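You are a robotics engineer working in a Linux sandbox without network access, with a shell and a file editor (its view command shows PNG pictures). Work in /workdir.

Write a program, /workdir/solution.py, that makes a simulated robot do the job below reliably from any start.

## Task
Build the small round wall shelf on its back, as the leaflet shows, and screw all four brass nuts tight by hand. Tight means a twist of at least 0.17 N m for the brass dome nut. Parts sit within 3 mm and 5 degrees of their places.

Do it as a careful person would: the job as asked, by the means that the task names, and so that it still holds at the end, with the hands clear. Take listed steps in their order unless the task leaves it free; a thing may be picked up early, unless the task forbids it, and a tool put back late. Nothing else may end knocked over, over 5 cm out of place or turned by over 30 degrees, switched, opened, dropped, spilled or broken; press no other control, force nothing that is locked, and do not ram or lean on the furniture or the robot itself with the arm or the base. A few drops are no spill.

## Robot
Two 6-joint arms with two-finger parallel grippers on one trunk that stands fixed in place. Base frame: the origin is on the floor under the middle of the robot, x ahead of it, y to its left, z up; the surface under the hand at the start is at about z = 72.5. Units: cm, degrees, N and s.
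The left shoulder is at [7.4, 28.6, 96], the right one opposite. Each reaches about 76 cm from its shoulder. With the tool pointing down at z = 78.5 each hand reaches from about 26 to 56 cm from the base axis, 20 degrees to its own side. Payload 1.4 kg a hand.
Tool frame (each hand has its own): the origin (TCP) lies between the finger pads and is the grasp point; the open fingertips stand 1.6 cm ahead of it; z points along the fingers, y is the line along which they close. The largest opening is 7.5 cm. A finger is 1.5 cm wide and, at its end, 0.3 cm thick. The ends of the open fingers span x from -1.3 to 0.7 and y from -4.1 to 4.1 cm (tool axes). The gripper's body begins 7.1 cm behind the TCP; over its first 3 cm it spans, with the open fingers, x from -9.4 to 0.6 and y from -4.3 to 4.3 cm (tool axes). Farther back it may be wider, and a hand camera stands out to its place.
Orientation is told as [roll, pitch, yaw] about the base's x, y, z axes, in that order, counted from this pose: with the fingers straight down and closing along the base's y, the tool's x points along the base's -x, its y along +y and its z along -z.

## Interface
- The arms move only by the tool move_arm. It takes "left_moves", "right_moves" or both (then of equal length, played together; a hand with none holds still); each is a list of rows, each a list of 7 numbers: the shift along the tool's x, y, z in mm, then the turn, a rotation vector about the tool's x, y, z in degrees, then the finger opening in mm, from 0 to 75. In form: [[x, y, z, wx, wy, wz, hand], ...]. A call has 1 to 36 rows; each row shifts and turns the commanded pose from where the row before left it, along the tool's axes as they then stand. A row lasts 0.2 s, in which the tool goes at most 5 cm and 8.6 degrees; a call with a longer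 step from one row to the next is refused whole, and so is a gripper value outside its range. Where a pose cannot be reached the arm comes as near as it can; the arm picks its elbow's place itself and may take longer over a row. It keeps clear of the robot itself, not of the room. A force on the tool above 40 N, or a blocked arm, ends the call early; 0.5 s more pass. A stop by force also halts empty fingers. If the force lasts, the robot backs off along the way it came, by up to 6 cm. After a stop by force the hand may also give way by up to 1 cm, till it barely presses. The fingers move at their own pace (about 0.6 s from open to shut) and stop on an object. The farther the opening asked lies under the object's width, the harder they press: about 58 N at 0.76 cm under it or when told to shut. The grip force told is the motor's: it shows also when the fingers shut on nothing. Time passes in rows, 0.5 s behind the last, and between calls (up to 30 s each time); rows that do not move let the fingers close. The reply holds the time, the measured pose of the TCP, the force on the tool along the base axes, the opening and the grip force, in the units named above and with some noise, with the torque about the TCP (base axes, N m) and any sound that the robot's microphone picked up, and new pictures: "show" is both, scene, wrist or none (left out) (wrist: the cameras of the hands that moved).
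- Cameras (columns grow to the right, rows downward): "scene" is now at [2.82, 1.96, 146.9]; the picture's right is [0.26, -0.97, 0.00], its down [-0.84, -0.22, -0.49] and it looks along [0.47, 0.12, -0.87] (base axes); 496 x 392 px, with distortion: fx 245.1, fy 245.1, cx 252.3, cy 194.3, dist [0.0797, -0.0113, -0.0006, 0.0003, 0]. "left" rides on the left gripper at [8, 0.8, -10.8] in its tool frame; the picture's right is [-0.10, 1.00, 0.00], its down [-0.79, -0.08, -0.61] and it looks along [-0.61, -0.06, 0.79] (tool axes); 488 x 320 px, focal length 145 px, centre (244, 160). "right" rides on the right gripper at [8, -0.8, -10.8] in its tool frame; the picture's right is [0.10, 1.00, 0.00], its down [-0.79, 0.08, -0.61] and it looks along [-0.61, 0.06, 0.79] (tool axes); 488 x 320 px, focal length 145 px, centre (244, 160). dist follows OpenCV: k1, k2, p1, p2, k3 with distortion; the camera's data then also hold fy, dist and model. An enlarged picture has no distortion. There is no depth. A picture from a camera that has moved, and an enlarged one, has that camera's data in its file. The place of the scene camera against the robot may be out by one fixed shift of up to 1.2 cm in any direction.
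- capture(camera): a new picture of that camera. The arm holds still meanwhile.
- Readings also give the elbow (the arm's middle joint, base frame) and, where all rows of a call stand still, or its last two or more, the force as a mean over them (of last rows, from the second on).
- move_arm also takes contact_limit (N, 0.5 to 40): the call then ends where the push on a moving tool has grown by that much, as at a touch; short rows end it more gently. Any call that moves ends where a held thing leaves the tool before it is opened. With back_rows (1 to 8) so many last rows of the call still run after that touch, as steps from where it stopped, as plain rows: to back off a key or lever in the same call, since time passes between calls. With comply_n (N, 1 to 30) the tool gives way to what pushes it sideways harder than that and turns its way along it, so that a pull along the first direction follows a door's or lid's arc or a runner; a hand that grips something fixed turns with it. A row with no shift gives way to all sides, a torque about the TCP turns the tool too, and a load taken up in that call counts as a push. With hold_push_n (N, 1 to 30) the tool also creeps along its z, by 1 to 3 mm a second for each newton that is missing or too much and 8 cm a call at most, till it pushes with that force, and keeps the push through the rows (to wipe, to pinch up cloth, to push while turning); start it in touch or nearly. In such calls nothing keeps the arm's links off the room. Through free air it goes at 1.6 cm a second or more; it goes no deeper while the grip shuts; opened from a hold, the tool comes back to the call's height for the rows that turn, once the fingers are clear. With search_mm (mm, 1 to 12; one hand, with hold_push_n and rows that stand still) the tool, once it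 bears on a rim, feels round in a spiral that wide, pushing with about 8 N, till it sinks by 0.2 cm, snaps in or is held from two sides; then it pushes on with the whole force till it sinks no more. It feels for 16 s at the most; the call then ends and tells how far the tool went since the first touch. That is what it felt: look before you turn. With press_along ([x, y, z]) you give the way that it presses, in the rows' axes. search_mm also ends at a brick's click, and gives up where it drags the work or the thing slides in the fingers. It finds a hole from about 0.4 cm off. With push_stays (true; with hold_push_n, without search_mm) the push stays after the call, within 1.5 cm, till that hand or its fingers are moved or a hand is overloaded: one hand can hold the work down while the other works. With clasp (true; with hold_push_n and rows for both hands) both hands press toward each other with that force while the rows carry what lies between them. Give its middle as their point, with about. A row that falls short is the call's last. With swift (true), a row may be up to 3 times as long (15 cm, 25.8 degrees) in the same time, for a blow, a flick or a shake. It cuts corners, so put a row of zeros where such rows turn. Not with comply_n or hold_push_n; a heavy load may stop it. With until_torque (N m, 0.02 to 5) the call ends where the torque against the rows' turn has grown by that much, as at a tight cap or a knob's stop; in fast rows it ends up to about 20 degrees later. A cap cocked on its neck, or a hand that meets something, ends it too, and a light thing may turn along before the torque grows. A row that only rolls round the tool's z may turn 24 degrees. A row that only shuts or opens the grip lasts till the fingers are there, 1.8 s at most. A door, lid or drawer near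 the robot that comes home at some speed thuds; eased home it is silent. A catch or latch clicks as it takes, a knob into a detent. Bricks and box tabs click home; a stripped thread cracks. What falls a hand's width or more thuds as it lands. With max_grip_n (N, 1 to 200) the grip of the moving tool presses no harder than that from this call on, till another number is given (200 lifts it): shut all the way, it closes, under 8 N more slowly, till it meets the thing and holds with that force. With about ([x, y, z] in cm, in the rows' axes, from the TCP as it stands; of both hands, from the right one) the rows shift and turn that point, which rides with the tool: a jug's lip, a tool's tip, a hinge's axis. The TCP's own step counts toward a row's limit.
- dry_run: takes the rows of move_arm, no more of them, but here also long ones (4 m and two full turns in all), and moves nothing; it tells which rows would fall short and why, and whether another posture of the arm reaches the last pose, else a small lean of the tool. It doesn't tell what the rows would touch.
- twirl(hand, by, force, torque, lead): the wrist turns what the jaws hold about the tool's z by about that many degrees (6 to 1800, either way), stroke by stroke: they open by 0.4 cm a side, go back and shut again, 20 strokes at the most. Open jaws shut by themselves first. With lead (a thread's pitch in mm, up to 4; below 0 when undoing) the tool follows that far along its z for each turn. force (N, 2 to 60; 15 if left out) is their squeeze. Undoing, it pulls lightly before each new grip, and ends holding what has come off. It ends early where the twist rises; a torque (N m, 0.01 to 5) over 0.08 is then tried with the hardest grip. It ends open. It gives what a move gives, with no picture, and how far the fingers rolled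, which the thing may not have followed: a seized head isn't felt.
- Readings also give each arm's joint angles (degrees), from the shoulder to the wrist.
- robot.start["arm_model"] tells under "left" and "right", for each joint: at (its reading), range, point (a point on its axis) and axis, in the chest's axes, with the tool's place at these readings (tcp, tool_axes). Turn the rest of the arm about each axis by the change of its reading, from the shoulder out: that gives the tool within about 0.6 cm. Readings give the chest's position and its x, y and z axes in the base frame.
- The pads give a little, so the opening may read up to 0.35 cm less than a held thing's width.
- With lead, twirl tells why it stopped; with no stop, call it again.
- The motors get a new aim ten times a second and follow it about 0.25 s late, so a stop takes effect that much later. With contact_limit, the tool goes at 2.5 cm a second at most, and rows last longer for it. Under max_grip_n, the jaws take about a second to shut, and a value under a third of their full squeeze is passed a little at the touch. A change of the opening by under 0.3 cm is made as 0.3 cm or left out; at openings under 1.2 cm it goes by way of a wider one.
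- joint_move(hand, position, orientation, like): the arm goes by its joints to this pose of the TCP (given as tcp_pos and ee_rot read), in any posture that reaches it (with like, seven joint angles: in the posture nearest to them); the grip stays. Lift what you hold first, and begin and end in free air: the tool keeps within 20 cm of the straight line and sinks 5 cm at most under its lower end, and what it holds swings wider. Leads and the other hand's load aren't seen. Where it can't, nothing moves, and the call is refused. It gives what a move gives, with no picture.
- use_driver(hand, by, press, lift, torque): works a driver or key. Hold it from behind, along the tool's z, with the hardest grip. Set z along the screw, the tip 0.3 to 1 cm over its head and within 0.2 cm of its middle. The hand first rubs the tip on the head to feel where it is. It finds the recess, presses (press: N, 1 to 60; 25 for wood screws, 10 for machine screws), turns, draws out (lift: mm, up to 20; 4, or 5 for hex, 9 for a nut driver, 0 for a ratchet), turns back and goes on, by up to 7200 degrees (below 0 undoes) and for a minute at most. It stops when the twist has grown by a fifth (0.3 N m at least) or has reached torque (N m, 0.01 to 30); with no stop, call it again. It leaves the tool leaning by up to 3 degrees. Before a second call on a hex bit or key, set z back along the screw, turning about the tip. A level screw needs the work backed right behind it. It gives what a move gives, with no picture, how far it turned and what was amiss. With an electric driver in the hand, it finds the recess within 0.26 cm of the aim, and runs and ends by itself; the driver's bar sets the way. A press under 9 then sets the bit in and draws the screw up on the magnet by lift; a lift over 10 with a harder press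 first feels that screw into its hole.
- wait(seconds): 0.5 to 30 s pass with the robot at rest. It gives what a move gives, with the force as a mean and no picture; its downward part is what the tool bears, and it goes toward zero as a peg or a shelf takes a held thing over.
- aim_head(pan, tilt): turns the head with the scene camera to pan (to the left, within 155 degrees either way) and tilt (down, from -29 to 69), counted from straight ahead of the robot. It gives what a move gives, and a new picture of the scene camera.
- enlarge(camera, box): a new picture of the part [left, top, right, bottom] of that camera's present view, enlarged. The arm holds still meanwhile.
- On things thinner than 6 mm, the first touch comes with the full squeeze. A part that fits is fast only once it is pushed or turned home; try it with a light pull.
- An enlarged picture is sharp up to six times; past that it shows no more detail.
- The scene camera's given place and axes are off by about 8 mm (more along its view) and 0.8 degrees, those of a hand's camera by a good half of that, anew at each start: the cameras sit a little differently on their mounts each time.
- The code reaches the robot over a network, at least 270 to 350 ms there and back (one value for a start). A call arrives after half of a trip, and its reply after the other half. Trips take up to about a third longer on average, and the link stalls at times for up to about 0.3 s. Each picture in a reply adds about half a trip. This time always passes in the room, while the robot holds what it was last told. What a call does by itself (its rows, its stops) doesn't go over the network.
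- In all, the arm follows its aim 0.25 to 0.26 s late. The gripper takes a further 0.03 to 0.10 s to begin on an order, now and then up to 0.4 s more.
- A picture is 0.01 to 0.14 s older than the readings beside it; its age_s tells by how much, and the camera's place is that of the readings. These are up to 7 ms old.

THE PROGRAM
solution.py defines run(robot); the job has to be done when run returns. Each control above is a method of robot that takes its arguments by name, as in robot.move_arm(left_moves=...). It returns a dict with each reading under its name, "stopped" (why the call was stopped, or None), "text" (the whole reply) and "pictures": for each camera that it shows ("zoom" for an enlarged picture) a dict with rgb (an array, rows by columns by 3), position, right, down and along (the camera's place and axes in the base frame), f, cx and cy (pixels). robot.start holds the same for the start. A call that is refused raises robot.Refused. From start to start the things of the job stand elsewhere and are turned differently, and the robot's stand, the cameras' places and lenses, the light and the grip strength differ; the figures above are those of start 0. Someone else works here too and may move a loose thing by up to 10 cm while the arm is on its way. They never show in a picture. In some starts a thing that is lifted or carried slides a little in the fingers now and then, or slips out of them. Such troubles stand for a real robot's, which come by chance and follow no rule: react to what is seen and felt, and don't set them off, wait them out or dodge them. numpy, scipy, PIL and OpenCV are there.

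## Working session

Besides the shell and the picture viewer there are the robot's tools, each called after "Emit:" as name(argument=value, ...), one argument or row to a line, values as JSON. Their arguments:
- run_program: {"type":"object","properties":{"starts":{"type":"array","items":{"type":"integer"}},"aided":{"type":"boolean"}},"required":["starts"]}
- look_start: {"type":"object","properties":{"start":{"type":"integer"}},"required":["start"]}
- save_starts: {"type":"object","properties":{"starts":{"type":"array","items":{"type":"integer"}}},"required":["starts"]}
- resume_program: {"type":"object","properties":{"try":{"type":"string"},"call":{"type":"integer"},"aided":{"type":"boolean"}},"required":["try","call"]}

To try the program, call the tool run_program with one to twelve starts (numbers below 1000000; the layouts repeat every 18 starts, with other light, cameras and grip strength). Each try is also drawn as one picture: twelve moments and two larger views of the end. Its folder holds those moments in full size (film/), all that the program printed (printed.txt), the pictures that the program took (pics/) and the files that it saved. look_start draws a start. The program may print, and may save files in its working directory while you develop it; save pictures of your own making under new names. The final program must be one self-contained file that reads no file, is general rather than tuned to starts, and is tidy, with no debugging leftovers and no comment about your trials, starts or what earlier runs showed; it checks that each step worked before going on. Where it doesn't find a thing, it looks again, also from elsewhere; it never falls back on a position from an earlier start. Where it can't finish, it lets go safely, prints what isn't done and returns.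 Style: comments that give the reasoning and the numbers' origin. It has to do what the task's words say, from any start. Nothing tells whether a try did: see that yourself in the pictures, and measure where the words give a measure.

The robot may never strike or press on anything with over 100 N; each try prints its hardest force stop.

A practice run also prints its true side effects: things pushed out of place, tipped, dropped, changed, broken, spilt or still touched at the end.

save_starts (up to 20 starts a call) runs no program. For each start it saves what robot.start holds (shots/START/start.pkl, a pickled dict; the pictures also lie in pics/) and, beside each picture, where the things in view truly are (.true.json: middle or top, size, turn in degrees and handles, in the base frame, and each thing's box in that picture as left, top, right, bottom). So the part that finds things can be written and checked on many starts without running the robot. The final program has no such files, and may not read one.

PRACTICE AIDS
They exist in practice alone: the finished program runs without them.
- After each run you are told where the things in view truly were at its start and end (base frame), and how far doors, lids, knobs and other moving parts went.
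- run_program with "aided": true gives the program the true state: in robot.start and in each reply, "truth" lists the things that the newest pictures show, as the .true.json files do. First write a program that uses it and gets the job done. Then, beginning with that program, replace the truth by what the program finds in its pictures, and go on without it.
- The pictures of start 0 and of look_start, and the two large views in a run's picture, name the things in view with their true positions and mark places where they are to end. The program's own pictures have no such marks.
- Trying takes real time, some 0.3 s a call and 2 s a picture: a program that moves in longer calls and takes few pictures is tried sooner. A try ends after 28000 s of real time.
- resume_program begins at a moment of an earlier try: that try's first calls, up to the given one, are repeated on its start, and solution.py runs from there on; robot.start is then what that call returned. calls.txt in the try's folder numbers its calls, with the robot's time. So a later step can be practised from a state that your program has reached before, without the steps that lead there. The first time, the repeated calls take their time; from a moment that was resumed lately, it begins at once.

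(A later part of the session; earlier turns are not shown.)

```bash
cd /workdir; sed -n 660,705p runs/033_start95/notes.txt | cut -c1-260; cat src/60_nuts.py
```

```text
[581 1090s 2149] STROKE 0.12 by 180 '' [-0.23  0.31  0.  ] 2.21 [-0.04  0.13  0.  ]
[584 1099s 2159] SWUNG [-0.03 -0.01 -0.14]
[588 1101s 2164] fit0588_201 0.8s 0.66/1504 0.67/36 0.81/1308 0.72/178 0.76/262 0.56/593 0.64/323 0.72/50 0.81/26 0.57/127 | [ 0.06 -0.08  0.02  0.   -0.05 -0.11] [-0.03 -0.01  0.01  0.08 -0.04  0.  ] [ 0.02  0.01 -0.   -0.   -0.    0.04]
[588 1101s 2164] NUT turned 1436 yaw 125 gap 0.21 w 4.8 hand off [ 0.02 -0.02  0.15] hoop [0.02 0.01 0.04] [40.09  8.46] 0.9 
[588 1101s 2164]    settle [-0.02  0.02 -0.15 -0.05  0.04  0.08]
[589 1105s 2169] HOLD [-0.01 -0.06  0.15] 2.21
[590 1117s 2225] STROKE 0.12 by 179 '' [-0.14  0.03  0.04] 2.21 [0.03 0.01 0.09]
[593 1125s 2235] SWUNG [-0.06  0.18  0.21]
[597 1128s 2240] fit0597_202 0.8s 0.71/1447 0.64/36 0.81/1253 0.69/165 0.75/258 0.59/581 0.63/325 0.79/43 0.70/20 0.61/122 | [-0.09  0.03 -0.15 -0.1   0.13  0.14] [-0.03 -0.01  0.01  0.07 -0.04 -0.  ] [ 0.01  0.   -0.   -0.   -0.    0.06]
[597 1128s 2241] NUT turned 1616 yaw 125 gap 0.17 w 4.8 hand off [-0.21 -0.09 -0.27] hoop [0.01 0.   0.06] [40.1   8.47] 1.0 
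[597 1128s 2241]    settle [ 0.23  0.1   0.27  0.54 -0.61  0.01]
[598 1132s 2243]       step [ 0.    0.   -0.6   0.1   0.09 -0.17] got [-0.05 -0.13  0.51 -0.27  0.09 -0.28]
[598 1132s 2243]    settle [ 0.24  0.2   0.39  0.61 -0.55 -0.2 ]
[599 1133s 2244]       step [ 0.    0.   -0.85  0.17 -0.09  0.03] got [-0.03 -0.07 -0.7   0.09 -0.01  0.01]
[599 1133s 2244]    settle [-0.01  0.04  0.02  0.21 -0.01 -0.17]
[600 1134s 2248] HOLD [-0.1  -0.08 -0.04] 2.21
[601 1146s 2305] STROKE 0.12 by 180 '' [-0.04 -0.07 -0.05] 2.21 [ 0.07 -0.07  0.09]
[605 1156s 2320] SWUNG [ 0.06 -0.05 -0.14]
[609 1158s 2325] fit0609_203 0.8s 0.69/1431 0.75/36 0.82/1314 0.74/178 0.75/264 0.59/601 0.66/317 0.74/50 0.79/28 0.52/129 | [ 0.04 -0.07  0.03 -0.03 -0.04 -0.1 ] [-0.04 -0.01 -0.    0.06 -0.02  0.  ] [ 0.01  0.01 -0.   -0.   -0.    0.05]
[609 1158s 2327] fit0609_204 0.9s 0.71/1313 0.75/36 0.82/1313 0.74/178 0.75/264 0.60/601 0.67/317 0.74/50 0.79/28 0.51/130 | [ 0.04 -0.08  0.03 -0.03 -0.05 -0.11] [-0.05 -0.01 -0.01  0.11  0.01  0.  ] [ 0.01  0.01 -0.   -0.   -0.    0.05]
[609 1158s 2328] fit0609_205 0.9s 0.75/1168 0.75/36 0.82/1314 0.73/178 0.75/264 0.60/601 0.66/317 0.76/50 0.79/28 0.51/131 | [ 0.04 -0.08  0.02 -0.03 -0.05 -0.13] [-0.07  0.02 -0.04  0.16  0.01  0.  ] [ 0.02  0.01 -0.01 -0.01 -0.01  0.04]
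[609 1158s 2328] TROUBLE the far right nut Trouble('the part or the back hoop is not where it was') 
[610 1164s 2332] travel right [-57.7  19.   82.   77.   90.  -17. ] room 2.8
[612 1171s 2339] fit0612_206 0.2s 0.97/390 0.60/15 0.59/17 0.59/17 0.88/950 0.70/147 0.72/122 1.00/8 1.00/8 1.00/7 1.00/7 0.86/28 | [-0.    0.02 -0.   -0.    0.   -0.03]
[612 1171s 2339] AGAIN 0.87 [40.09  8.48 73.37] 0.9348014347214002 was [40.1   8.47] 0.9609873873122758
[613 1171s 2340] fit0613_207 0.3s 0.97/678 0.50/28 0.61/31 0.48/31 0.91/1652 0.91/254 0.87/215 1.00/12 0.71/14 1.00/11 1.00/12 0.80/51 | [ 0.01  0.01 -0.   -0.   -0.    0.05]
[614 1171s 2342] fit0614_208 0.0s 0.84/67 | [ 0.02 -0.01  0.07 -0.02  0.12 -0.  ]
[614 1171s 2342] fit0614_209 0.0s 0.82/67 | [-0.03 -0.   -0.14 -0.01  0.06 -0.  ]
[614 1171s 2342] fit0614_210 0.0s 0.78/67 | [-0.07  0.   -0.34  0.01 -0.04  0.  ]
[614 1171s 2342] SHOWS nut (0, -1) 0.84 [  5.02 -11.21  12.86]
[614 1171s 2344] stances right (0, -1) {10: (23, 35, 180), 15: (14, 35, 180), 20: (13, 35, 165), 25: (16, 35, 165), 30: (18, 35, 165), 35: (21, 35, 165), 40: (24, 35, 150)}
[614 1171s 2344] travel right [37.13 35.26 72.   46.6  88.85 -5.25] room 2.0
[618 1182s 2354] fit0618_211 0.8s 0.79/1175 0.68/72 0.79/1609 0.26/367 0.75/277 0.81/601 0.42/161 0.40/50 0.43/14 0.50/4 0.75/186 | [-0.02  0.18  0.03  0.07 -0.06  0.28] [ 0.03 -0.    0.02  0.03  0.17 -0.  ] [-0.01 -0.02  0.    0.   -0.    0.13]
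[618 1182s 2355] NUT turned 0 yaw 43 gap 0.09 w 4.8 hand off [-0.33  0.02  3.73] hoop [-0.01 -0.02  0.13] [40.1   8.47] 1.1 
[619 1187s 2358] SWUNG [ 0.15 -0.19 -0.37]
[623 1189s 2363] fit0623_212 0.8s 0.67/1501 0.78/36 0.81/1287 0.75/181 0.74/262 0.58/597 0.63/315 0.84/43 0.78/23 0.56/125 | [ 0.04 -0.01  0.02 -0.03 -0.12 -0.02] [-0.05 -0.01  0.02  0.06 -0.07  0.  ] [ 0.01 -0.   -0.   -0.   -0.   -0.11]
[623 1189s 2363] NUT turned 0 yaw 124 gap 0.10 w 4.8 hand off [ 0.11 -0.02 -0.06] hoop [ 0.01 -0.   -0.11] [40.11  8.47] 1.0 
[623 1189s 2363]    settle [-0.11  0.03  0.06  0.03  0.08  0.01]
[624 1193s 2369] HOLD [ 0.05 -0.08 -0.07] 2.24
[625 1205s 2429] STROKE 0.12 by 164 '' [-0.07  0.01  0.03] 2.24 [ 0.02  0.02 -0.11]
[629 1215s 2444] SWUNG [ 0.12 -0.06 -0.01]
[633 1217s 2449] fit0633_213 0.8s 0.69/1517 0.64/36 0.82/1277 0.74/175 0.77/262 0.60/600 0.65/315 0.78/45 0.74/23 0.51/125 | [ 0.02 -0.06  0.01 -0.05 -0.   -0.1 ] [-0.02 -0.01  0.02  0.04 -0.02  0.  ] [ 0.01  0.01 -0.   -0.   -0.    0.09]
[633 1217s 2450] fit0633_214 0.9s 0.69/1496 0.64/36 0.82/1279 0.74/174 0.77/262 0.61/600 0.65/317 0.78/45 0.75/24 0.50/127 | [ 0.02 -0.07  0.   -0.05 -0.01 -0.11] [-0.03 -0.02  0.02  0.08  0.01  0.  ] [ 0.01  0.01 -0.   -0.   -0.    0.09]
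[633 1217s 2452] fit0633_215 0.9s 0.69/1453 0.67/36 0.82/1278 0.74/176 0.77/261 0.61/600 0.65/317 0.78/45 0.75/24 0.51/125 | [ 0.01 -0.07  0.   -0.04 -0.01 -0.12] [-0.02 -0.02  0.04  0.27 -0.   -0.  ] [ 0.01  0.   -0.   -0.   -0.    0.09]
[633 1217s 2452] TROUBLE the far right nut Trouble('the part or the back hoop is not where it was') 
[633 1217s 2452] travel right [-57.7  19.   82.   77.   90.  -17. ] room 2.8


# ---------------------------------------------------------------- screwing the nuts on

PITCH = 0.1                         # an M6 thread
THREAD_START = ROD_TIP - 0.3        # the height at which a nut sits on its rod before it is turned
MOST_TURN = 4500                    # degrees; twice what the 6 mm of thread take
SNUG, TIGHT = 0.12, 0.34            # N m: well over a free nut's drag, and twice the 0.17 asked for
SLACK = 35                          # degrees; on a tight nut, the pads and the wrist give by half of that
HOLD_DOWN = 4                       # N on the nut: the thread takes, and the light shelf stays put
TUG_UP, TUG_ASIDE = 0.7, 3.3        # cm and degrees of the wrist: about 2.5 and 1.5 N, less than the shelf weighs
NUT_OPENING = 4.8
SWING_LIFT = 2.6                    # a swinging hand may sag by a centimetre, and must not hook the hoop


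class Spanner:
    """A hand that swings round a rod to turn its nut. It leans, so the whole arm takes part."""

    def __init__(self, cell, arm, nut, rod, height, lean, stroke):
        self.cell, self.arm, self.nut, self.rod, self.height = cell, arm, nut, rod, height
        self.first, self.last = stroke
        self.middle, self.turned, self.stand = (self.first + self.last) / 2, 0.0, self.nut_at(0)[:2, 3]
        # The hand's pose round the nut; the fingertips keep 4.5 mm above the hoop.
        self.around = small_grip(nut, (NUT_SIDE / 2 + 0.3) * Z, 0, lean)

    def yaw(self):
        return self.middle + wrapped(np.arctan2(-self.arm.tool.T[0, 1], self.arm.tool.T[1, 1]) / DEG - self.middle)

    def nut_at(self, yaw):
        return upright(apply(self.cell.hoop.T, rod_foot(self.rod) + self.height * Z), yaw)

    def hand_at(self, yaw, lift=0.0):
        return shifted(self.nut_at(yaw) @ self.around, lift * Z)

    def arc(self, hold, end, step):
        """Postures, `step` degrees apart, that swing the hand toward a yaw with this pose against the nut."""
        path = [self.arm.q]
        for yaw in np.linspace(self.yaw(), end, int(abs(end - self.yaw()) / step) + 2)[1:]:
            q = self.arm.solve(self.nut_at(yaw) @ hold, path[-1])
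            if q is None:
                break
            path.append(q)
        return path[1:] or path

    def look(self):
        """Finds the hoop and the nut's height anew; returns the gap under the nut."""
        before = self.cell.hoop.T  #D
        self.cell.note_seated(self.nut, pose(rod_foot(self.rod) + self.height * Z))
        self.nut.cov = spread([0.02, 0.02, 0.15], 0.3)
        self.cell.hoop.cov = self.cell.hoop.cov + sliding(0.04, 0.2)
        self.cell.watch(self.arm, self.nut)
        self.height = max(NUT_SEAT, (self.height + self.nut.local[2, 3]) / 2)
        note('NUT turned %.0f yaw %.0f gap %.2f' % (self.turned, self.yaw(), self.nut.local[2, 3] - NUT_SEAT), 'w %.1f' % self.arm.width, 'hand off', twist_between(self.hand_at(self.yaw()), self.arm.tool.T)[:3], 'hoop', twist_between(before, self.cell.hoop.T)[[0, 1, 5]] / [1, 1, DEG], self.cell.hoop.T[:2, 3], '%.1f' % heading(self.cell.hoop.T), nut_truth(self))  #D
        if np.linalg.norm(self.nut_at(0)[:2, 3] - self.stand) > 2:
            raise Trouble("the shelf has moved, and the strokes no longer suit it")
        return self.nut.local[2, 3] - NUT_SEAT

    def come_over(self):
        """Comes from afar to a nut that is on its rod."""
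        self.arm.opening = NUT_OPENING
        self.cell.travel(self.arm, self.arm.solve(self.hand_at(self.middle, SWING_LIFT + 0.5)))
        self.look()

    def rise(self):
        """Opens, and lifts the fingers clear of the hoop."""
        if self.arm.opening == 0:
            self.arm.let_go(NUT_OPENING)
        for extra in np.arange(5) * 0.3:    # friction may hold the shoulder back
            if twist_between(self.hand_at(self.yaw()), self.arm.tool.T)[2] > SWING_LIFT - 0.7:
                return
            self.arm.follow(self.arm.line(self.hand_at(self.yaw(), SWING_LIFT + extra), 1.0))
        raise Trouble("the hand does not come up from the nut")

    def take_hold(self, yaw):
        """Swings to a yaw above the nut, comes down and shuts the fingers, but only at the right height."""
        for _ in range(3):
            self.rise()
            self.arm.follow(self.arc(shifted(self.around, SWING_LIFT * Z), yaw, 12), swift=True)
            reached = self.yaw()
            note('SWUNG', twist_between(self.hand_at(reached, SWING_LIFT), self.arm.tool.T)[:3])  #D
            self.arm.follow(self.arm.line(self.hand_at(reached, 0.2), 0.6))
            self.look()
            if self.arm.settle(self.hand_at(reached), (0.25, 0.3, 0.2, 2, 2, 8), FINGERTIP * Z, tries=6) < 1.4:
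                self.arm.set_opening(0)
                note('HOLD', twist_between(self.hand_at(self.yaw()), self.arm.tool.T)[:3], self.arm.width)  #D
                if abs(self.arm.width - 2 * NUT_RADIUS) < PAD_GIVE:
                    return
        raise Trouble("the fingers miss the nut")

    def turn_to(self, yaw, step, torque):
        """Turns the nut clockwise toward a yaw, by so many degrees a row; returns whether it withstood a torque."""
        before = self.yaw()
        hold = inverse(self.nut_at(before)) @ self.arm.tool.T     # keeping to this strains the shelf least
        self.arm.follow(self.arc(hold, yaw, step), free=False, push=HOLD_DOWN, until_torque=torque)
        self.turned += before - self.yaw()
        self.height = max(NUT_SEAT, self.height - PITCH * (before - self.yaw()) / 360)
        note('STROKE %.2f by %.0f' % (torque, before - self.yaw()), repr(self.arm.stopped)[:60], self.arm.moment, self.arm.width, twist_between(self.hand_at(self.yaw()), self.arm.tool.T)[:3])  #D
        return "torque" in self.arm.stopped

    def start_thread(self):
        """Gives the held nut a quarter turn and tugs at it; returns whether the thread has taken.

        Pictures cannot tell a nut on the rod's rim from one in place, and let go there it would fall off.
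        """
        arm, hoop = self.arm, self.cell.hoop
        arm.held = None     # till the tug shows it free, lifting it might lift the shelf
        self.turn_to(max(self.last, self.first - 90), 7, SNUG)
        before, rises = arm.q, arm.jacobian(arm.q, self.nut.centre)[2]
        tug = TUG_UP / rises[1] * SHOULDER + np.copysign(TUG_ASIDE, rises[3]) * NOD
        was = self.nut.T[:3, 3] - self.nut_at(0)[:3, 3]  #D
        arm.follow([before + share * tug for share in (0.3, 0.65, 1)], free=False)
        read = self.nut.T[:3, 3] - self.nut_at(0)[:3, 3]; stood = hoop.T  #D
        hoop.cov = hoop.cov + sliding(0.1, 0.4)
        self.cell.watch(arm, self.nut)
        note('TUG was', was, 'read', read, 'seen', self.nut.T[:3, 3] - self.nut_at(0)[:3, 3], 'asked', tug[[1, 3]], 'got', (arm.q - before)[[1, 3]], 'hoop', twist_between(stood, hoop.T)[[0, 1, 5]] / [1, 1, DEG], nut_truth(self))  #D
        # A free nut follows the tug by 1.3 cm.
        if np.linalg.norm(self.nut.T[:3, 3] - self.nut_at(0)[:3, 3]) > 0.7:
            arm.held = self.nut
            return False
        arm.load = None
        arm.follow([before], free=False)
        return True

    def tighten(self):
        """Turns on slowly, so that the stop comes in time; returns whether the nut withstood the full twist."""
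        self.take_hold(min(self.first, self.middle + 35))
        withstood = self.turn_to(max(self.last, self.middle - 35), 2.5, TIGHT)
        self.rise()
        if withstood and self.look() > 2 * SEATED:
            raise Trouble("the nut is stuck above the hoop")
        return withstood

    def screw_down(self):
        """Runs the nut down and tightens it, and leaves the hand open above it."""
        for _ in range(100):
            if self.arm.opening > 0:
                self.take_hold(self.first)
            if self.turn_to(self.last, 7, SNUG) and any(self.tighten() for _ in range(2)):
                return
            self.rise()
            if self.turned > MOST_TURN:
                break
        raise Trouble("the nut does not get tight")
```

```bash
cd /workdir; cat src/40_cell.py
```

```text
# ---------------------------------------------------------------- knowing where things are

BOARD_Z = TABLE_Z + BOARD_THICK
HEAD_PANS, HEAD_TILT = (6, 14, -2), 56              # each takes in all of the table that the arms can reach
WORK_CENTRE, WORK_HALF = (44, 10), (27, 55)         # that part of the table
PARKED = np.array([-57.7, 19, 82, 77, 90, -17])     # either arm, out to its side and out of the head's view
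SEEN = 0.55                                         # share of a thing's edges that shows it is there
SURELY_SEEN = {"spacer": SEEN, "nut": 0.68}         # the hoops are brass too, so a nut has to show more


def outline_points(*bodies):
    return np.concatenate([apply(body.T, body.shape.edges[::5, 0]) for body in bodies])


def block_points(T, half_x, half_y, height):
    return apply(T, [[x, y, z] for x in (-half_x, half_x) for y in (-half_y, half_y) for z in (0, height)])


class Cell:
    """The robot, its cameras and the things on the table."""

    def __init__(self, robot):
        self.robot = robot
        self.arms = Arm(robot, "left"), Arm(robot, "right")
        self.things = []    # what is known exactly enough to fit pictures to
        self.loose = []     # the small parts that still lie about
        self.failures = []  # places where a small part was not to be had

    def add(self, shape, T, cov=None, parent=None):
        self.things.append(Frame(T, cov, parent, shape))
        return self.things[-1]

    def photo(self, arm=None, points=None, margin=2.0):
        """A picture by an arm's camera, or the head's, enlarged to these points."""
        view, camera = (self.head_view, self.head) if arm is None else (arm.view, arm.camera)
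        box = [0, 0, *view["rgb"].shape[1::-1]] if points is None else view_box(view, camera.T, points, margin)
        data = self.robot.enlarge(camera="scene" if arm is None else arm.side, box=box)["pictures"]["zoom"]
        blockers = [solid for other in self.arms if other is not arm for solid in other.solids()]
        if arm is None:
            blockers.append(PLATE)
        else:
            blockers += [arm.plate(arm.q), *(placed(solid, arm.tool.T) for solid in gripper_solids(arm.width))]
        return Picture(data, camera, blockers)

    def look(self, arm, pictures, loose=(), coarse=True, widenings=2):
        """Fits the hand's pose, and the `loose` frames, to pictures; returns whether all of them showed.

        If they do not, the search is widened; a fit that still fails is undone.
        """
        bodies = self.things + [frame for frame in loose if frame not in self.things]
        telling = [body for body in bodies if body is not self.board]     # its dark edges are often lost
        free = [arm.tool, *loose]
        before = [(frame.local, frame.cov) for frame in free]
        for wider, slack in ((1, 0), (3, 0.15), (8, 0.4))[:widenings + 1]:
            for frame, (local, cov) in zip(free, before):
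                frame.local, frame.cov = local, cov * wider
                if frame.parent is arm.tool:
                    frame.cov = frame.cov + spread([slack, 0.1 * slack, slack], [2 * slack, 15 * slack, 2 * slack])
                elif frame.parent is None and frame is not arm.tool:
                    frame.cov = frame.cov + sliding(slack, 4 * slack)
            result = fit(pictures, bodies, free, self.things, coarse or wider > 1)
            groups = [telling] + [[body for body in bodies if body.rides_on(frame)] for frame in loose]
            if all(support(result, group) > SEEN for group in groups):
                arm.doubt(wider)
                arm.learn()
                return True
        for frame, (local, cov) in zip(free, before):
            frame.local, frame.cov = local, cov
        return False

    # ---- the first look round

    def calibrate_camera(self, arm):
        """Finds how the hand's camera sits, from the outline of the fingers at two openings."""
        pictures, fingers = [], []
        for opening in (7.0, 2.0):
            arm.set_opening(opening, 4)
            fingers.append(Frame(np.eye(4), parent=arm.tool, shape=fingers_shape(arm.width)))
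            pictures.append(self.photo(arm, outline_points(fingers[-1]), 1.0))
            pictures[-1].blockers, pictures[-1].only = [], fingers[-1]
        return support(fit(pictures, fingers, [arm.camera]), fingers) > SEEN

    def find_hoops(self, wide):
        """Both hoops, the one with the rods first, each with its picture."""
        ring = Shape([round_edge(HOOP_THICK * Z, radius, (0, 1), (0, 1)) for radius in (RING_INNER, RING_OUTER)])
        found = []
        for T in search_level(wide, ring, BOARD_Z, WORK_CENTRE, WORK_HALF, [0], 2):
            picture = self.photo(points=block_points(T, 16, 16, 8), margin=1)
            T, = search_level(picture, hoop_shape(False), BOARD_Z, T[:2, 3], (1.5, 1.5), range(-180, 180, 4))
            hoop = Frame(T, shape=hoop_shape(False))
            rods = [Frame(np.eye(4), parent=hoop, shape=rod_shape(rod)) for rod in RODS]
            for bodies, cov in (([hoop], spread([0.8, 0.6, 1.5], [0.7, 0.7, 2])), ([hoop, *rods], spread(0.3, 0.5))):
                hoop.cov = cov
                result = fit([picture], bodies, [hoop])
            if result[hoop][0] < SEEN:
                raise Trouble("the two hoops were not found")
            found.append((support(result, rods), hoop.T, picture))
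        return [item[1:] for item in sorted(found, key=lambda item: -item[0])]

    def find_plank(self, bar, picture, centre, half, yaws):
        """The best fit of one plank standing on edge, clear of the things already known."""
        known = [solid for thing in self.things for solid in thing.solids() if not thing.rides_on(self.board)]
        found = []
        for T in search_level(picture, plank_shape(bar), BOARD_Z, centre, half, yaws, 5):
            plank = Frame(T, spread([0.6, 0.6, 0.02], [0.4, 0.1, 3]), shape=plank_shape(bar))
            if clearance(outline_points(plank), known) > 1:
                found.append((fit([picture], [plank], [plank], self.things)[plank][0], plank))
        return max(found, key=lambda item: item[0], default=(0, None))

    def survey(self, pan):
        """Finds the big parts and the board, and from them the head camera's true place."""
        self.things = []
        self.head_view = self.robot.aim_head(pan=pan, tilt=HEAD_TILT)["pictures"]["scene"]
        self.head = Frame(camera_pose(self.head_view))
        wide = self.photo()
        (back, back_picture), (front, front_picture) = self.find_hoops(wide)

        # The back hoop lies on the level board: that takes out the camera's errors of height and tilt.
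        level = upright([*back[:2, 3], BOARD_Z], heading(back))
        correction = level @ inverse(back)
        self.head.local = correction @ self.head.local
        self.hoop = self.add(hoop_shape(False), level)
        self.rods = {rod: self.add(rod_shape(rod), np.eye(4), parent=self.hoop) for rod in RODS}
        front = correction @ front
        self.front = self.add(hoop_shape(True), upright([*front[:2, 3], BOARD_Z + FRONT_HOOP_REST], heading(front)),
                              spread([0.6, 0.6, 0.3], [0.3, 0.3, 1]))
        fit([front_picture], [self.front], [self.front])

        # The board runs through both hoops; the planks stand on it beyond the back hoop.
        along = unit((self.front.T - level)[:2, 3])
        yaw = np.arctan2(-along[0], along[1]) / DEG
        centre = level[:2, 3] - 27 * along
        picture = self.photo(points=block_points(upright([*centre, BOARD_Z], yaw), 17, 13, 8), margin=1)
        pictures = [back_picture, front_picture, picture]
        self.board = self.add(board_shape(), upright([*(level[:2, 3] + BOARD_OFFSET * along), BOARD_Z], yaw))
        self.add(blocks_shape(), np.eye(4), parent=self.board)
        self.planks = []
        for bar in (0, 1):
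            share, plank = self.find_plank(bar, picture, centre, (12, 16), yaw + 90 + np.arange(-24, 25, 6))
            if share < SEEN:
                raise Trouble("a plank was not found")
            self.things.append(plank)
            self.planks.append(plank)
        # Where each big part belongs on the back hoop.
        self.seats = {plank: pose([x, 0, PLANK_SEAT]) for plank, x in zip(self.planks, BAR_X)}
        self.seats[self.front] = pose(FRONT_SEAT * Z)

        free = [self.hoop, self.front, self.board, *self.planks]
        for frame in free:
            frame.cov = sliding(0.1, 0.3)
        self.head.cov = spread(0.3, 0.3)
        for frame in (self.front, *self.planks):
            frame.cov = spread([0.1, 0.1, 0.03], [0.2, 0.1, 0.3])
        fit(pictures, self.things, [self.head, *free], coarse=False)

    def find_again(self):
        """With both arms parked: finds each big part where it was, on its seat, nearby, or anywhere round there."""
        for thing in (self.hoop, self.front, *self.planks):
            if thing.parent is not None:
                continue
            riders = [body for body in self.things if body.rides_on(thing)]
            others = [body for body in self.things if body not in riders]
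            centre, yaw, found = thing.T[:2, 3], heading(thing.T), []
            picture = self.photo(points=block_points(pose([*centre, BOARD_Z]), 30, 30, 5), margin=0)
            floors = (BOARD_Z, BOARD_Z + FRONT_HOOP_REST) if thing is self.front else (BOARD_Z,)
            likely = [thing.T] + ([] if thing is self.hoop else [self.hoop.T @ self.seats[thing]])
            searched = (T for reach, swing in ((12, 48), (20, 180)) for z in floors for T in search_level(
                picture, thing.shape, z, centre, (reach, reach), yaw + np.arange(-swing, swing, 4), 3))
            for T in itertools.chain(likely, searched):
                thing.local = T
                thing.cov = spread([0.4, 0.4, 0.3], [1.5, 1.5, 2]) if thing is self.front else sliding(0.4, 2)
                found.append((support(fit([picture], riders, [thing], others), riders), thing.local))
                if found[-1][0] > 0.75:
                    break
            share, thing.local = max(found, key=lambda item: item[0])
            note('AGAIN %.2f' % share, thing.T[:3, 3], heading(thing.T), 'was', centre, yaw)  #D
            if share < SEEN:
                raise Trouble("a big part is not to be found")
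            thing.cov = sliding(0.2, 0.5)
            fit([self.photo(points=outline_points(*riders), margin=1)], riders, [thing], others)

    def calibrate_arm(self, arm):
        """Finds the arm's errors, which may be 4 cm and 6 degrees, from wide views high above the hoop."""
        side, found = np.sign(arm.pivots[0, 1]), 0
        for x, y, swing, lean in ((-6, 17, -20, 15), (-3, 11, 15, 35), (-8, 12, 0, 5), (-4, 20, -35, 30)):
            point = apply(self.hoop.T, [x, side * y, 22 - 2 * found])
            posture = arm.solve(pose(point, hand_axes(arm.bearing(point)[0] + side * swing, lean)))
            if posture is not None:
                self.travel(arm, posture)
                found += self.look(arm, [self.photo(arm)])
            if found == 2:
                return
        if not found:
            raise Trouble(f"the {arm.side} hand's camera does not show the hoops")

    # ---- the small parts that lie about

    def off_board(self, point):
        """How far a point lies beyond the board's edge; below zero, how far inside it."""
        return (abs(apply(inverse(self.board.T), point)[:2]) - BOARD_HALF).max()

    def floor_at(self, point):
        return TABLE_Z if self.off_board(point) > 0 else BOARD_Z

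    def note_loose(self, picture, near=None):
        """Brings the list of loose parts up to date with a picture, or with its part within 9 cm of a point."""
        def counts(point):
            return near is None or np.linalg.norm((point - near)[:2]) < 9

        def in_plain_view(part):
            points = block_points(pose(part.centre - 0.4 * Z), 1.3, 1.3, 0.8)
            return counts(part.centre) and picture.covers(points).all() and not picture.hides(points, things).any()

        things, found = [thing for thing in self.things if thing is not self.board], []
        for merit, kind, point in colour_spots(picture, self.board.T, things):
            floor = self.floor_at(point)
            point = picture.on_level(picture.project(point), floor + 0.8)
            if counts(point):
                found.append(SmallPart(kind, pose([*point[:2], floor]), merit=merit))
        self.loose = found + [old for old in self.loose if not in_plain_view(old)
                              and all(np.linalg.norm(old.centre - new.centre) > 1.5 for new in found)]
        note('loose', *['%s%.2f(%.1f,%.1f)' % (p.kind[0], p.merit, *p.centre[:2]) for p in self.loose if self.off_board(p.centre) < 3])  #D

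    def identify(self, picture, guess):
        """How the part lies that shows at a guess: standing, on its side or aslant. None if it is no part."""
        def tried(R, height, cov, handicap):
            centre = picture.on_level(picture.project(guess.centre + 0.3 * Z), guess.T[2, 3] + height + 0.15)
            part = SmallPart(guess.kind, pose(centre - 0.15 * Z - guess.height / 2 * R[:, 2], R), cov)
            share, count = fit([picture], [part], [part], self.things + others)[part]
            apart = clearance(part.centre[None], solids) > 0.4      # the blocks are coloured much like brass
            return (share - handicap if count > 20 and apart else 0), part

        others = [part for part in self.loose if part is not guess]
        solids = [solid for thing in self.things if thing is not self.board for solid in thing.solids()]
        results = [tried(np.eye(3), guess.height / 2, spread([0.3, 0.3, 0.05], [0.5, 0.5, 1]), 0)]
        if results[0][0] < 0.78:
            for yaw in range(0, 180 if guess.kind == "spacer" else 360, 30):
                for tilt, cov in ((90, spread([0.3, 0.3, 0.05], [1, 1, 12])), (35, spread(0.35, 12))):
                    results.append(tried(turn(Z * yaw * DEG) @ turn(Y * tilt * DEG), guess.radius, cov, 0.05))
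        share, part = max(results, key=lambda result: result[0])
        note('identify', guess.kind, '%.2f tilt %.0f' % (share, part.tilt()), part.centre, part.T[:3, 2])  #D
        return part if share > SURELY_SEEN[guess.kind] else None

    # ---- getting about

    def beyond_board(self):
        """Where other things stand: low ones behind the board, and the leaflet behind those."""
        return [placed(box_solid([BOARD_HALF[0] + gap, -90, -1], [90, 90, height]), self.board.T)
                for gap, height in ((4, 8), (11, 35))]

    def whole_shelf(self, height):
        """A post round the whole shelf; a post's solid lies a little inside its radius."""
        return placed(post_solid(np.zeros(3), 1.08 * RING_OUTER, height), self.hoop.T)

    def big_obstacles(self, arm):
        """What a travelling hand keeps clear of, in bulk."""
        solids = [PLATE, box_solid([-200, -200, 0], [200, 200, BOARD_Z + 2.7]), *self.beyond_board(),
                  self.whole_shelf(ROD_TOP + 0.8)]
        return solids + [plank.solids()[0] for plank in self.planks if plank is not arm.held]

    def near_obstacles(self, but):
        """What a hand at work keeps clear of; rods are thickened so that they cannot slip between its points."""
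        solids = [placed(post_solid(rod_foot(rod), 0.8, ROD_TOP + 0.2), self.hoop.T) for rod in RODS]
        if self.front.parent is self.hoop:
            solids.append(self.whole_shelf(NUT_SEAT))
        return solids + [solid for thing in self.things + self.loose for solid in thing.solids()
                         if thing is not but and thing is not self.board]

    def route(self, arm, goal, guard_room):
        """Postures up, across and down to a goal, on the lowest way that leaves 2 cm of room."""
        solids, points = self.big_obstacles(arm), arm.points(max(arm.opening, arm.width))
        routes = []
        for height in (0, *(BOARD_Z + np.array([6, 12.5, 17, 20, 24]))):
            up, down = arm.rise(arm.q, height), arm.rise(goal, height)[::-1]
            across, checked = ([arm.unfolded(q, guard_room) for q in arm.ramp(up[-1], down[0], speed)]
                               for speed in (4.0, 2.0))
            room = min(clearance(apply(arm.predict(q), points), solids) for q in checked)
            routes.append((room, up[1:] + across + down))
            if room > 2:
                break
        note('travel', arm.side, goal, 'room %.1f' % max(r[0] for r in routes))  #D
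        return max(routes, key=lambda route: route[0])[1]

    def travel(self, arm, goal):
        """Goes to a posture, over the top of what is in the way, once the other arm is out of it."""
        if goal is None:
            raise Trouble(f"a place is out of the {arm.side} arm's reach")
        for other in self.arms:
            if goal is not PARKED and (other is not arm or (arm.adrift and arm.held is None)):
                self.park(other)
        # Where the robot stops short of its own body or at a joint's end, a wider way is tried from there.
        for more in (0, 2, 4):
            if arm.follow(self.route(arm, goal, GUARD_ROOM + more)):
                return
            if arm.stopped:
                break
            arm.jump(np.clip(arm.resting(arm.q), arm.limits[:, 0] + 5, arm.limits[:, 1] - 5))
        raise Trouble(f"the {arm.side} arm was stopped on its way")

    def park(self, arm):
        if abs(arm.q - PARKED).max() > 5:
            self.travel(arm, PARKED)
        if arm.adrift:
            arm.jump(PARKED)
```

```bash
cd /workdir; cat src/50_job.py
```

```text
# ---------------------------------------------------------------- putting parts on the rods

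# How closely a part is lined up (three shifts, three turns), and the pushes (N) that it gets in turn to
# enter. The holes leave 0.08 cm all round; those of the front hoop are snug and take 2 to 3 N each.
FITS = {"plank": ((0.04, 0.04, 0.22, 0.8, 0.8, 0.2), (0, 2)),
        "spacer": ((0.035, 0.035, 0.22, 2, 2, 8), (0, 2)),
        "hoop": ((0.04, 0.04, 0.22, 0.6, 0.6, 0.2), (4, 8)),
        "nut": ((0.035, 0.035, 0.22, 1.5, 1.5, 8), (2, 3.5))}
SEATED = 0.15       # twice the scatter of a height taken from pictures
ENTERED = 0.13      # a nut goes 0.25 cm over a rod's tip before it is turned; on top of it, it reads 0
ASTRAY = 0.4        # a hole further than this from its rod's middle is beside the rod
ROD_STEP = 0.82     # so far below its tip a rod gets thicker, and parts may catch there
COCKED = 0.9        # one hole so much deeper than another is 2.5 degrees; at 4.5 a plank wedges


class Fitter(Picker):
    """Threads held parts on to the rods."""

    def pictures_of(self, arm, part, wide=True):
        """Pictures of a part on the hoop from the hand and from the head; of a small one, close-ups."""
        points = outline_points(part, self.hoop)
        if not isinstance(part, SmallPart):
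            return [self.photo(arm, points, 1), self.photo(None, points, 1)]
        pictures = [self.photo(arm, [part.centre - Z], 4.5), self.photo(None, [part.centre], 1)]
        return pictures + [self.photo(arm, points, 1)] if wide else pictures

    def watch(self, arm, part, coarse=True):
        """Finds where a part at the hand is against the hoop; returns the pictures that showed it."""
        part.cov = part.cov + spread([0.03, 0.01, 0.03], [0.1, 0.2, 0.1])
        self.hoop.cov = self.hoop.cov + sliding(0.02, 0.05)
        pictures = self.pictures_of(arm, part, coarse)
        if self.look(arm, pictures, [part, self.hoop], coarse):
            return pictures
        if coarse:
            raise Trouble("the part or the back hoop is not where it was")
        return self.watch(arm, part)

    def rod_offset(self, arm, rod):
        """How far a rod's tip stands from the middle of its hole in the front hoop, by which the hand is placed."""
        tip = self.rods[rod]
        tip.local, tip.cov = np.eye(4), spread([0.06, 0.06, 1e-3], 1e-3)
        fit(self.watch(arm, arm.held, False), [tip], [tip], self.things + [arm.held], coarse=False)
        note('ROD', tip.local[:3, 3])  #D
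        return tip.local[:3, 3]

    def gauge_front(self, arm):
        """Finds how the front hoop lies on the rods.

        Under a push it rolls in the fingers, and its upper edges are easily taken for its
        lower ones. So fits are begun from several depths and tilts, till one is beyond doubt.
        """
        front, holder, random = self.front, self.front.parent, np.random.default_rng(0)
        front.attach(self.hoop, spread([0.1, 0.1, 0.3], [1.5, 1.5, 0.3]))
        self.hoop.cov = self.hoop.cov + sliding(0.05, 0.2)
        pictures, free, found = self.pictures_of(arm, front), [arm.tool, front, self.hoop], []
        before = [(frame.local, frame.cov) for frame in free]
        while len(found) < 8 and all(share < 0.88 for share, _ in found):
            if found:
                front.local = twisted(front.local, np.sqrt(np.diag(front.cov)) * random.standard_normal(6))
            found.append((fit(pictures, self.things, free, self.things)[front][0], front.local))
            for frame, (local, cov) in zip(free, before):
                frame.local, frame.cov = local, cov
        front.local, front.cov = max(found, key=lambda item: item[0])[1], spread(0.05, 0.25)
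        seen = self.look(arm, pictures, [front, self.hoop])
        front.attach(holder, spread(0.04, 0.2))
        note('GAUGE', np.array([share for share, _ in found]), self.depths(front))  #D
        if not seen:
            raise Trouble("the two hoops are not where they were")

    def entry(self, part, seat, depth=0.0):
        """The hand's pose that has the held part over its seat, its underside so far below the rods' tips."""
        return self.hoop.T @ shifted(seat, (ROD_TIP - depth - seat[2, 3]) * Z) @ inverse(part.local)

    @staticmethod
    def depths(part):
        """How far each of a part's holes has come down over its rod's tip."""
        return BOARD_Z + ROD_TIP - apply(part.T, part.shape.holes)[:, 2]

    def on_rods(self, part, seat):
        """Whether a part has its holes over the rods that lead to this seat."""
        holes, rods = (apply(T, part.shape.holes)[:, None, :2] for T in (part.T, self.hoop.T @ seat))
        return np.linalg.norm(holes - rods[:, 0], axis=2).min(1).max() < ASTRAY and self.depths(part).mean() > ENTERED

    def is_seated(self, part, seat):
        return self.on_rods(part, seat) and self.depths(part).min() > ROD_TIP - seat[2, 3] - SEATED

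    def bring_over(self, arm, seat):
        def above(lift):
            q = arm.solve(self.entry(part, seat, -0.6))
            if q is None:
                raise Trouble("a rod is out of reach")
            return q - lift * SHOULDER

        part = arm.held
        self.travel(arm, above(2))
        part.cov = part.cov + spread([0.1, 0.05, 0.1], [0.5, 0.7, 0.5])
        self.watch(arm, part)
        # A rock of every joint both ways finds the middles of their dead bands under this load.
        for goal in (above(1.2) + 1.5 * np.array([1, -1, -1, -1, 1, 1]), above(1.2)):
            arm.follow(arm.ramp(arm.q, goal))

    def line_up(self, arm, seat, tolerance, depth):
        """Sets the part a little above a depth on the rods, so that the shoulder alone will take it past."""
        def settle(tries):
            return arm.settle(self.entry(arm.held, seat, depth), tolerance, arm.held.local[:3, 3], 0.4, tries)

        looks, tries = (2, 3) if depth else (5, 7)      # on the rods there is less to choose
        for _ in range(looks):
            settle(tries)
            self.watch(arm, arm.held, False)
            if settle(0) < 1.4:
                break
        note('pre', arm.miss(self.entry(arm.held, seat, depth), arm.held.local[:3, 3], 0.4)[0] / [1, 1, 1, DEG, DEG, DEG], 'bias', arm.bias)  #D

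    def lower(self, arm, seat, depth, enough, pushes, straight):
        """Lowers the part toward a depth, pushing harder each time; returns whether it got far `enough`, and level.

        It goes `straight` down, or else by the shoulder alone, which is steadier and draws it back
        a little. Once the rods hold a part from the sides, it is wiggled as it is pushed.
        """
        part = arm.held
        for push in pushes:
            wiggle = push > 0 and self.depths(part).max() > 0.45
            if straight:
                path = arm.line(self.entry(part, seat, depth), 0.7)
                self.hoop.cov = self.hoop.cov + sliding(0.05, 0.2)
            else:
                step = (self.depths(part).mean() - depth) / arm.jacobian(arm.q, part.T[:3, 3])[2, 1] * SHOULDER
                path = [arm.q + step * share for share in (0.25, 0.5, 0.75, 1)]
            arm.follow(path, free=False, push=push, wiggle=wiggle)
            if part is self.front:
                self.gauge_front(arm)
            else:
                self.watch(arm, part, straight)
            depths = self.depths(part)
            note('SLIDE' if straight else 'DIP', 'to %.1f push %.0f' % (depth, push), depths, 'rel', twist_between(self.entry(part, seat) @ part.local, part.T)[[0, 1, 3, 4, 5]] / [1, 1, DEG, DEG, DEG], 'lack', path[-1] - arm.q)  #D
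            if np.ptp(depths) > COCKED or (depths.mean() > ENTERED and not self.on_rods(part, seat)):
                return False
            if depths.min() > enough:
                return True
        return False

    def dip(self, arm, seat, kind, depth, attempt):
        """Lines the part up just above a depth and lowers it past that.

        A leaning hand's tip creeps forward as it touches, so it aims a little short. Pictures may
        be out by more than the holes' play, so each attempt aims at the next point of a spiral.
        """
        tolerance, pushes = FITS[kind]
        back = unit(arm.tool.T[:3, 0] * [1, 1, 0])
        aim = 0.03 * back + 0.045 * np.sqrt(attempt) * turn(Z * 2.4 * max(attempt - 1, 0)) @ back
        if kind == "spacer" and depth > 0:
            aim = aim + 0.12 * back     # as far as the thread's play allows
        self.line_up(arm, shifted(seat, aim @ self.hoop.T[:3, :3]), tolerance, depth)
        self.lower(arm, seat, depth + 0.8, depth + 0.28, pushes, straight=False)

    def back_off(self, arm, seat, depth):
        """Lifts the part to just above a depth, straight up if it is beside its rod."""
        note('SNAG', depth)  #D
        if not self.on_rods(arm.held, seat):
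            arm.lift(self.depths(arm.held).max() + 0.5, 0.4)
        else:
            arm.follow(arm.line(self.entry(arm.held, seat, depth - 0.45), 0.4), free=False)
        self.watch(arm, arm.held)

    def start_on_rods(self, arm, seat, kind, attempts=range(10)):
        """Gets the held part's holes over the rods' tips."""
        for attempt in attempts:
            self.dip(arm, seat, kind, 0, attempt)
            if self.on_rods(arm.held, seat):
                return
            self.back_off(arm, seat, 0)
        raise Trouble("it does not go over the rods' tips")

    def slide_down(self, arm, seat, kind):
        """Slides the part down to a seat. Where it hangs up, it is lifted a little and lined up anew."""
        part, way = arm.held, ROD_TIP - seat[2, 3]
        for attempt in range(8):
            reached, moving = self.depths(part).min(), True
            while moving and ENTERED < reached < way - SEATED:
                # Short steps till it is well on: up to there, a hole that hangs up lets the part cock.
                depth = min(reached + (0.9 if reached < 2 else 4), way + 0.35)
                # A spacer has little play. If it is drawn back as it meets the rod's step, it creeps
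                # forward off the step under the push; if it meets it from ahead, it stays caught.
                at_step = kind == "spacer" and reached < ROD_STEP + 0.2
                moving = self.lower(arm, seat, depth, min(reached + 0.25, way - SEATED),
                                    (0, 2) if at_step else (0, 2, 4), straight=not at_step)
                reached = self.depths(part).min()
            if reached > way - 0.6 and self.on_rods(part, seat):
                return      # its own weight does the rest
            if reached > 0.45 and self.on_rods(part, seat):
                self.back_off(arm, seat, reached)
                self.dip(arm, seat, kind, reached, attempt)
            else:
                self.back_off(arm, seat, 0)
                self.start_on_rods(arm, seat, kind)
        self.back_off(arm, seat, 0)
        raise Trouble("it does not slide down")

    def put_on_hoop(self, arm, seat, kind, opening, short=0.0):
        """Threads the held part on, lets go so far `short` of its seat, and checks that it lies there."""
        part = arm.held
        self.bring_over(arm, seat)
        self.start_on_rods(arm, seat, kind)
        self.slide_down(arm, shifted(seat, short * Z), kind)
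        arm.let_go(opening)
        part.parent, part.local = self.hoop, seat
        for _ in range(3):
            part.cov = spread([0.04, 0.04, 0.4], 0.3)
            self.watch(arm, part)
            note('LEFT', twist_between(seat, part.local) / [1, 1, 1, DEG, DEG, DEG])  #D
            if part.local[2, 3] < seat[2, 3] + 2 * SEATED:
                return self.note_seated(part, seat)
            arm.set_opening(0)      # a nip shakes it down
            arm.set_opening(opening)
        part.attach(None, part.cov)
        raise Trouble("it does not sit on its seat")

    def note_seated(self, part, seat):
        part.parent, part.local = self.hoop, seat
        if part not in self.things:
            self.things.append(part)

    def shows_at(self, kind, rod, heights):
        """A small part that the head sees on a rod at about one of these heights, or None."""
        parts = [SmallPart(kind, pose(rod_foot(rod) + z * Z), spread([0.06, 0.06, 0.15], 0.5)) for z in heights]
        picture, found = self.photo(None, [apply(self.hoop.T, parts[0].centre)], 1), []
        for part in parts:
            part.parent = self.hoop
            found.append((fit([picture], [part], [part], self.things)[part][0], part))
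        share, part = max(found, key=lambda item: item[0])
        note('SHOWS', kind, rod, '%.2f' % share, part.local[:3, 3])  #D
        return part if share > 0.6 else None

    # ---- the planks and the front hoop

    def choose_grip(self, arm, part, seat, options, opening):
        """The cheapest of some hand poses, in a big part's frame, that serve both where it lies and at its seat.

        Also returns how far short of the seat to let go: a hand that leans far would meet a rod.
        """
        def surcharge(option):
            grip, short = option
            poses = [shifted(self.hoop.T @ seat @ grip, lift * Z) for lift in (short, ROD_TIP + 0.6 - seat[2, 3])]
            if (any(clearance(apply(T, rest), others) < 0.6 for T in (part.T @ grip, *poses))
                    or clearance(apply(grip, rest), part.shape.solids) < 0.7
                    or clearance(apply(part.T @ grip, tips), others + self.board.solids()) < 0.1):
                return np.inf
            return arm.strain([part.T @ grip]) + arm.strain(poses)

        others = self.near_obstacles(part)
        tips, rest = np.split(gripper_points(opening, arm.camera.local), [TIP_POINTS])
        options = [(cost + 12 * short, (grip, short)) for cost, grip in options for short in (0, 0.8, 1.6, 2.4)]
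        cost, option = cheapest(options, surcharge)
        if option is None:
            raise Trouble("no grip on it is in reach")
        note('grip %.0f' % cost, option[1], option[0][:3, 3], option[0][:3, 2], arm.solve(part.T @ option[0]))  #D
        return option

    def take(self, arm, part, seat, options, opening, width, weight, middle):
        """Picks up a big part, looking again on the way down; returns how far short of its seat to let go."""
        def see(doubt):
            part.cov, points = doubt, outline_points(part)
            if not self.look(arm, [self.photo(arm, points, 4), self.photo(None, points, 2)], [part]):
                raise Trouble("it is not where it was")

        arm.opening = opening
        for height in (9.0, 4.5):
            grip, short = self.choose_grip(arm, part, seat, options, opening - 1)
            self.travel(arm, arm.solve(shifted(part.T @ grip, height * Z)))
            see(sliding(0.05, 0.1))
        arm.settle(shifted(part.T @ grip, height * Z), (0.4, 0.4, 0.6, 2, 2, 2))
        arm.follow(arm.line(part.T @ grip))
        see(sliding(0.05, 0.1))
        arm.settle(part.T @ grip, (0.15, 0.2, 0.25, 0.7, 0.7, 0.7))
        if not arm.grip(part, width, weight, middle):
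            raise Trouble("the fingers missed it")
        see(part.cov)
        arm.lift(4, 0.8)
        see(spread([0.1, 0.03, 0.1], [0.3, 1.5, 0.3]))
        note('grip is', twist_between(inverse(grip), part.local) / [1, 1, 1, DEG, DEG, DEG])  #D
        return short

    def fit_plank(self, bar):
        plank = self.planks[bar]
        arm, seat = self.nearest_arm(plank.T[:3, 3]), self.seats[plank]
        if self.is_seated(plank, shifted(seat, SEATED * Z)):
            return self.note_seated(plank, seat)
        # A plank is the same either way round: its own y is taken to point away from the arm.
        if (plank.T[:3, 3] - arm.pivots[0]) @ plank.T[:3, 1] < 0:
            plank.local = plank.local @ upright(np.zeros(3), 180)
        options = []        # as upright, as deep and as near the middle as reach allows
        for lean in range(10, 76, 5):
            # The gripper's body has to stay above the plank's edge.
            depth = min(2.2, 7.1 * np.cos(lean * DEG) - 0.6 * np.sin(lean * DEG) - 1.4)
            options += [(lean + 3 * offset - 8 * depth, pose([0, -offset, PLANK_HIGH - depth], hand_axes(90, lean)))
                        for offset in (0, 2, 3, 4, 5, 6, 8)]
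        short = self.take(arm, plank, seat, options, 4.5, PLANK_THICK, PLANK_WEIGHT[bar], PLANK_HIGH / 2 * Z)
        self.put_on_hoop(arm, seat, "plank", 4.5, short)

    def fit_front_hoop(self):
        seat = self.seats[self.front]
        if not self.on_rods(self.front, seat):
            self.start_front_hoop(seat)
        self.front.attach(self.hoop, spread(0.04, 0.2))
        for _ in range(12):
            if self.is_seated(self.front, seat):
                return self.note_seated(self.front, seat)
            self.press_front_hoop(seat)
        raise Trouble("it does not go down")

    def start_front_hoop(self, seat):
        """Sets the front hoop on the rods and pushes it down as far as it will go level.

        Once it is on, it is never lifted: the whole shelf would come up with it.
        """
        arm, options = self.nearest_arm(self.front.T[:3, 3]), []
        # Across a bar, near its middle, with the fingertips reaching past it where there is room.
        ways = itertools.product(BAR_X, (0, -2.5, 2.5), (-0.45, 0.25), (-90, 90), range(-10, 36, 5))
        for x, y, tip, yaw, lean in ways:
            R = hand_axes(yaw, lean)
            cost = abs(x) + 3 * abs(y) + 30 * tip + abs(lean - EASY_LEAN) / 2
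            options.append((cost, pose([x, y, tip] - R @ tip_corner(lean), R)))
        self.take(arm, self.front, seat, options, 4.5, 2 * BAR_HALF, HOOP_WEIGHT, np.zeros(3))
        self.bring_over(arm, seat)
        self.start_on_rods(arm, seat, "hoop")
        for push in (5, 8, 11, 14, 17):
            depths = self.depths(self.front)
            if self.is_seated(self.front, seat) or np.ptp(depths) > COCKED:
                break
            self.lower(arm, seat, depths.mean() + 0.3, np.inf, [push], straight=True)
        arm.let_go(4.0)
        self.gauge_front(arm)
        arm.lift(2.5)

    def press_front_hoop(self, seat):
        """Presses with shut fingertips on the bar, toward the hole that stands highest."""
        depths, way = self.depths(self.front), ROD_TIP - seat[2, 3]
        hole = depths.argmin()
        (bar, side), lag = RODS[hole], depths[hole ^ 1] - depths[hole]      # against the bar's other hole
        spot = np.array([BAR_X[bar], side * (ROD_Y[bar] - 3.2) * min(lag / 0.25, 1), HOOP_THICK])
        ways = [(cost, arm, hand_axes(yaw, lean)) for arm in self.arms
                for lean, (cost, yaw, _) in self.stances(arm, SmallPart("spacer", self.front.T @ pose(spot))).items()]
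        if not ways:
            raise Trouble("a corner of it is out of reach")
        _, arm, R = min(ways, key=lambda way: way[0])
        note('PRESS', arm.side, spot, R[:, 2])  #D

        def above(gap):
            return pose(apply(self.front.T, spot) + gap * Z - R @ [0.55, 0, FINGERTIP], R)

        arm.opening = 0
        self.travel(arm, arm.solve(above(2.5)))
        self.gauge_front(arm)
        arm.follow(arm.line(above(0.7), 0.8))
        arm.settle(above(0.7), (0.15, 0.15, 0.35, 3, 3, 5), FINGERTIP * Z)
        for push in (3, 6, 9, 12, 16, 20, 25):
            arm.follow(arm.line(above(-0.3), 0.4), free=False, push=push)
            self.gauge_front(arm)
            note('PRESSED %d' % push, self.depths(self.front), 'tip', twist_between(above(0), arm.tool.T)[:3])  #D
            # Half a centimetre ahead of the others is as far as it goes without cocking.
            if (self.depths(self.front)[hole] > min(way - SEATED / 2, depths[hole] + 0.35)
                    or np.linalg.norm(twist_between(above(0), arm.tool.T)[:2]) > BAR_HALF):
                break
        arm.lift(2.5)

    # ---- spacers and nuts

    def stances(self, arm, part):
        """For each lean that serves for a small part on its rod: a cost, the best yaw, and the yaws round it."""
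        def strain(yaw, lean):
            poses = [small_grip(part, part.centre + lift * Z, yaw, lean) for lift in (0, 3.5)]
            clear = arm.may_reach(poses[0]) and all(
                min(clearance(apply(T, points), obstacles) - 0.7, clearance(apply(T, points), [PLATE]) - 2) > 0
                for T in poses)
            return arm.strain(poses) if clear else np.inf

        def blindness(yaw, lean):
            """Leaning far, the hand's camera sees the part side on and misjudges its distance: the head must help."""
            body = placed(gripper_solids(0)[0], small_grip(part, part.centre, yaw, lean))
            return max(0, lean - 30) * hidden(self.head.T[:3, 3], part.centre[None], [body], [])[0]

        points = gripper_points(2 * part.radius + 2 * FINGER_PLAY, arm.camera.local)[TIP_POINTS:]
        obstacles, swings, found = self.near_obstacles(None), np.arange(-90, 91, 15), {}
        yaws = arm.bearing(part.centre)[0] + swings
        for lean in range(0, max(LEANS) + 1, 5):
            strains = np.array([strain(yaw, lean) for yaw in yaws])
            # At 45 degrees, a push on the fingertips goes as much forward as down and shoves the shelf along.
            costs = strains + abs(swings) / 4 + abs(lean - 20) / 2 + 4 * max(0, lean - 40)
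            if part.kind == "spacer":
                costs += [blindness(yaw, lean) for yaw in yaws]
            low = high = best = costs.argmin()
            while low > 0 and strains[low - 1] < strains[best] + 20:
                low -= 1
            while high < len(yaws) - 1 and strains[high + 1] < strains[best] + 20:
                high += 1
            # A nut takes six turns, so short strokes are dear; they also show that the arm is cramped.
            cost = costs[best] + 6 * 360 / max(yaws[high] - yaws[low], 1)
            if part.kind == "nut":
                cost += blindness(yaws[high], lean)     # it is set on where a stroke begins
            found[lean] = cost, yaws[best], (yaws[high], yaws[low])
        least = min(found.values())[0]
        return {lean: stance for lean, stance in found.items() if stance[0] < least + 15}

    def stances_at_rod(self, kind, rod, height):
        """The arm for a rod and its stances there."""
        def passing(arm):
            """The arm that is far from the parts needs them passed over, and a place for that."""
            if arm is self.nearest_arm(apply(self.board.T, PARTS_END * Y)):
                return 0
            spots = self.free_spots(part, arm, dict.fromkeys(stances[arm], 0))
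            return 12 + (max(0, spots[0][0]) / 3 if spots else 70)

        part = SmallPart(kind, self.hoop.T @ pose(rod_foot(rod) + height * Z))
        stances = {arm: self.stances(arm, part) for arm in self.arms}
        _, arm = cheapest([(min(stances[arm].values())[0], arm) for arm in self.arms if stances[arm]], passing)
        if arm is None:
            raise Trouble("its rod is out of reach")
        note('stances', arm.side, rod, {k: (round(c), round(y), round(r[0] - r[1])) for k, (c, y, r) in stances[arm].items()})  #D
        return arm, stances[arm]

    def fetch_for(self, arm, kind, stances):
        """Picks up a part at a lean that serves at its rod; returns that lean."""
        least = min(stances.values())[0]
        return self.fetch(arm, kind, {lean: stance[0] - least for lean, stance in stances.items()}).lean

    def round_seat(self, arm, rod, height, yaw, lean):
        """The seat of the round part in this hand, turned to suit the hand's yaw."""
        turned = hand_axes(yaw, lean) @ arm.held.local[:3, :3]
        return upright(rod_foot(rod) + height * Z, heading(turned) - heading(self.hoop.T))

    def fit_spacer(self, rod):
        # An attempt that was broken off may have left one there.
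        spacer = self.shows_at("spacer", rod, [SPACER_SEAT]) if rod in self.tried else None
        if spacer is not None:
            return self.note_seated(spacer, pose(rod_foot(rod) + SPACER_SEAT * Z))
        arm, stances = self.stances_at_rod("spacer", rod, SPACER_SEAT)
        lean = self.fetch_for(arm, "spacer", stances)
        self.tried.add(rod)
        seat = self.round_seat(arm, rod, SPACER_SEAT, stances[lean][1], lean)
        self.put_on_hoop(arm, seat, "spacer", 2 * (SPACER_RADIUS + FINGER_PLAY))
```

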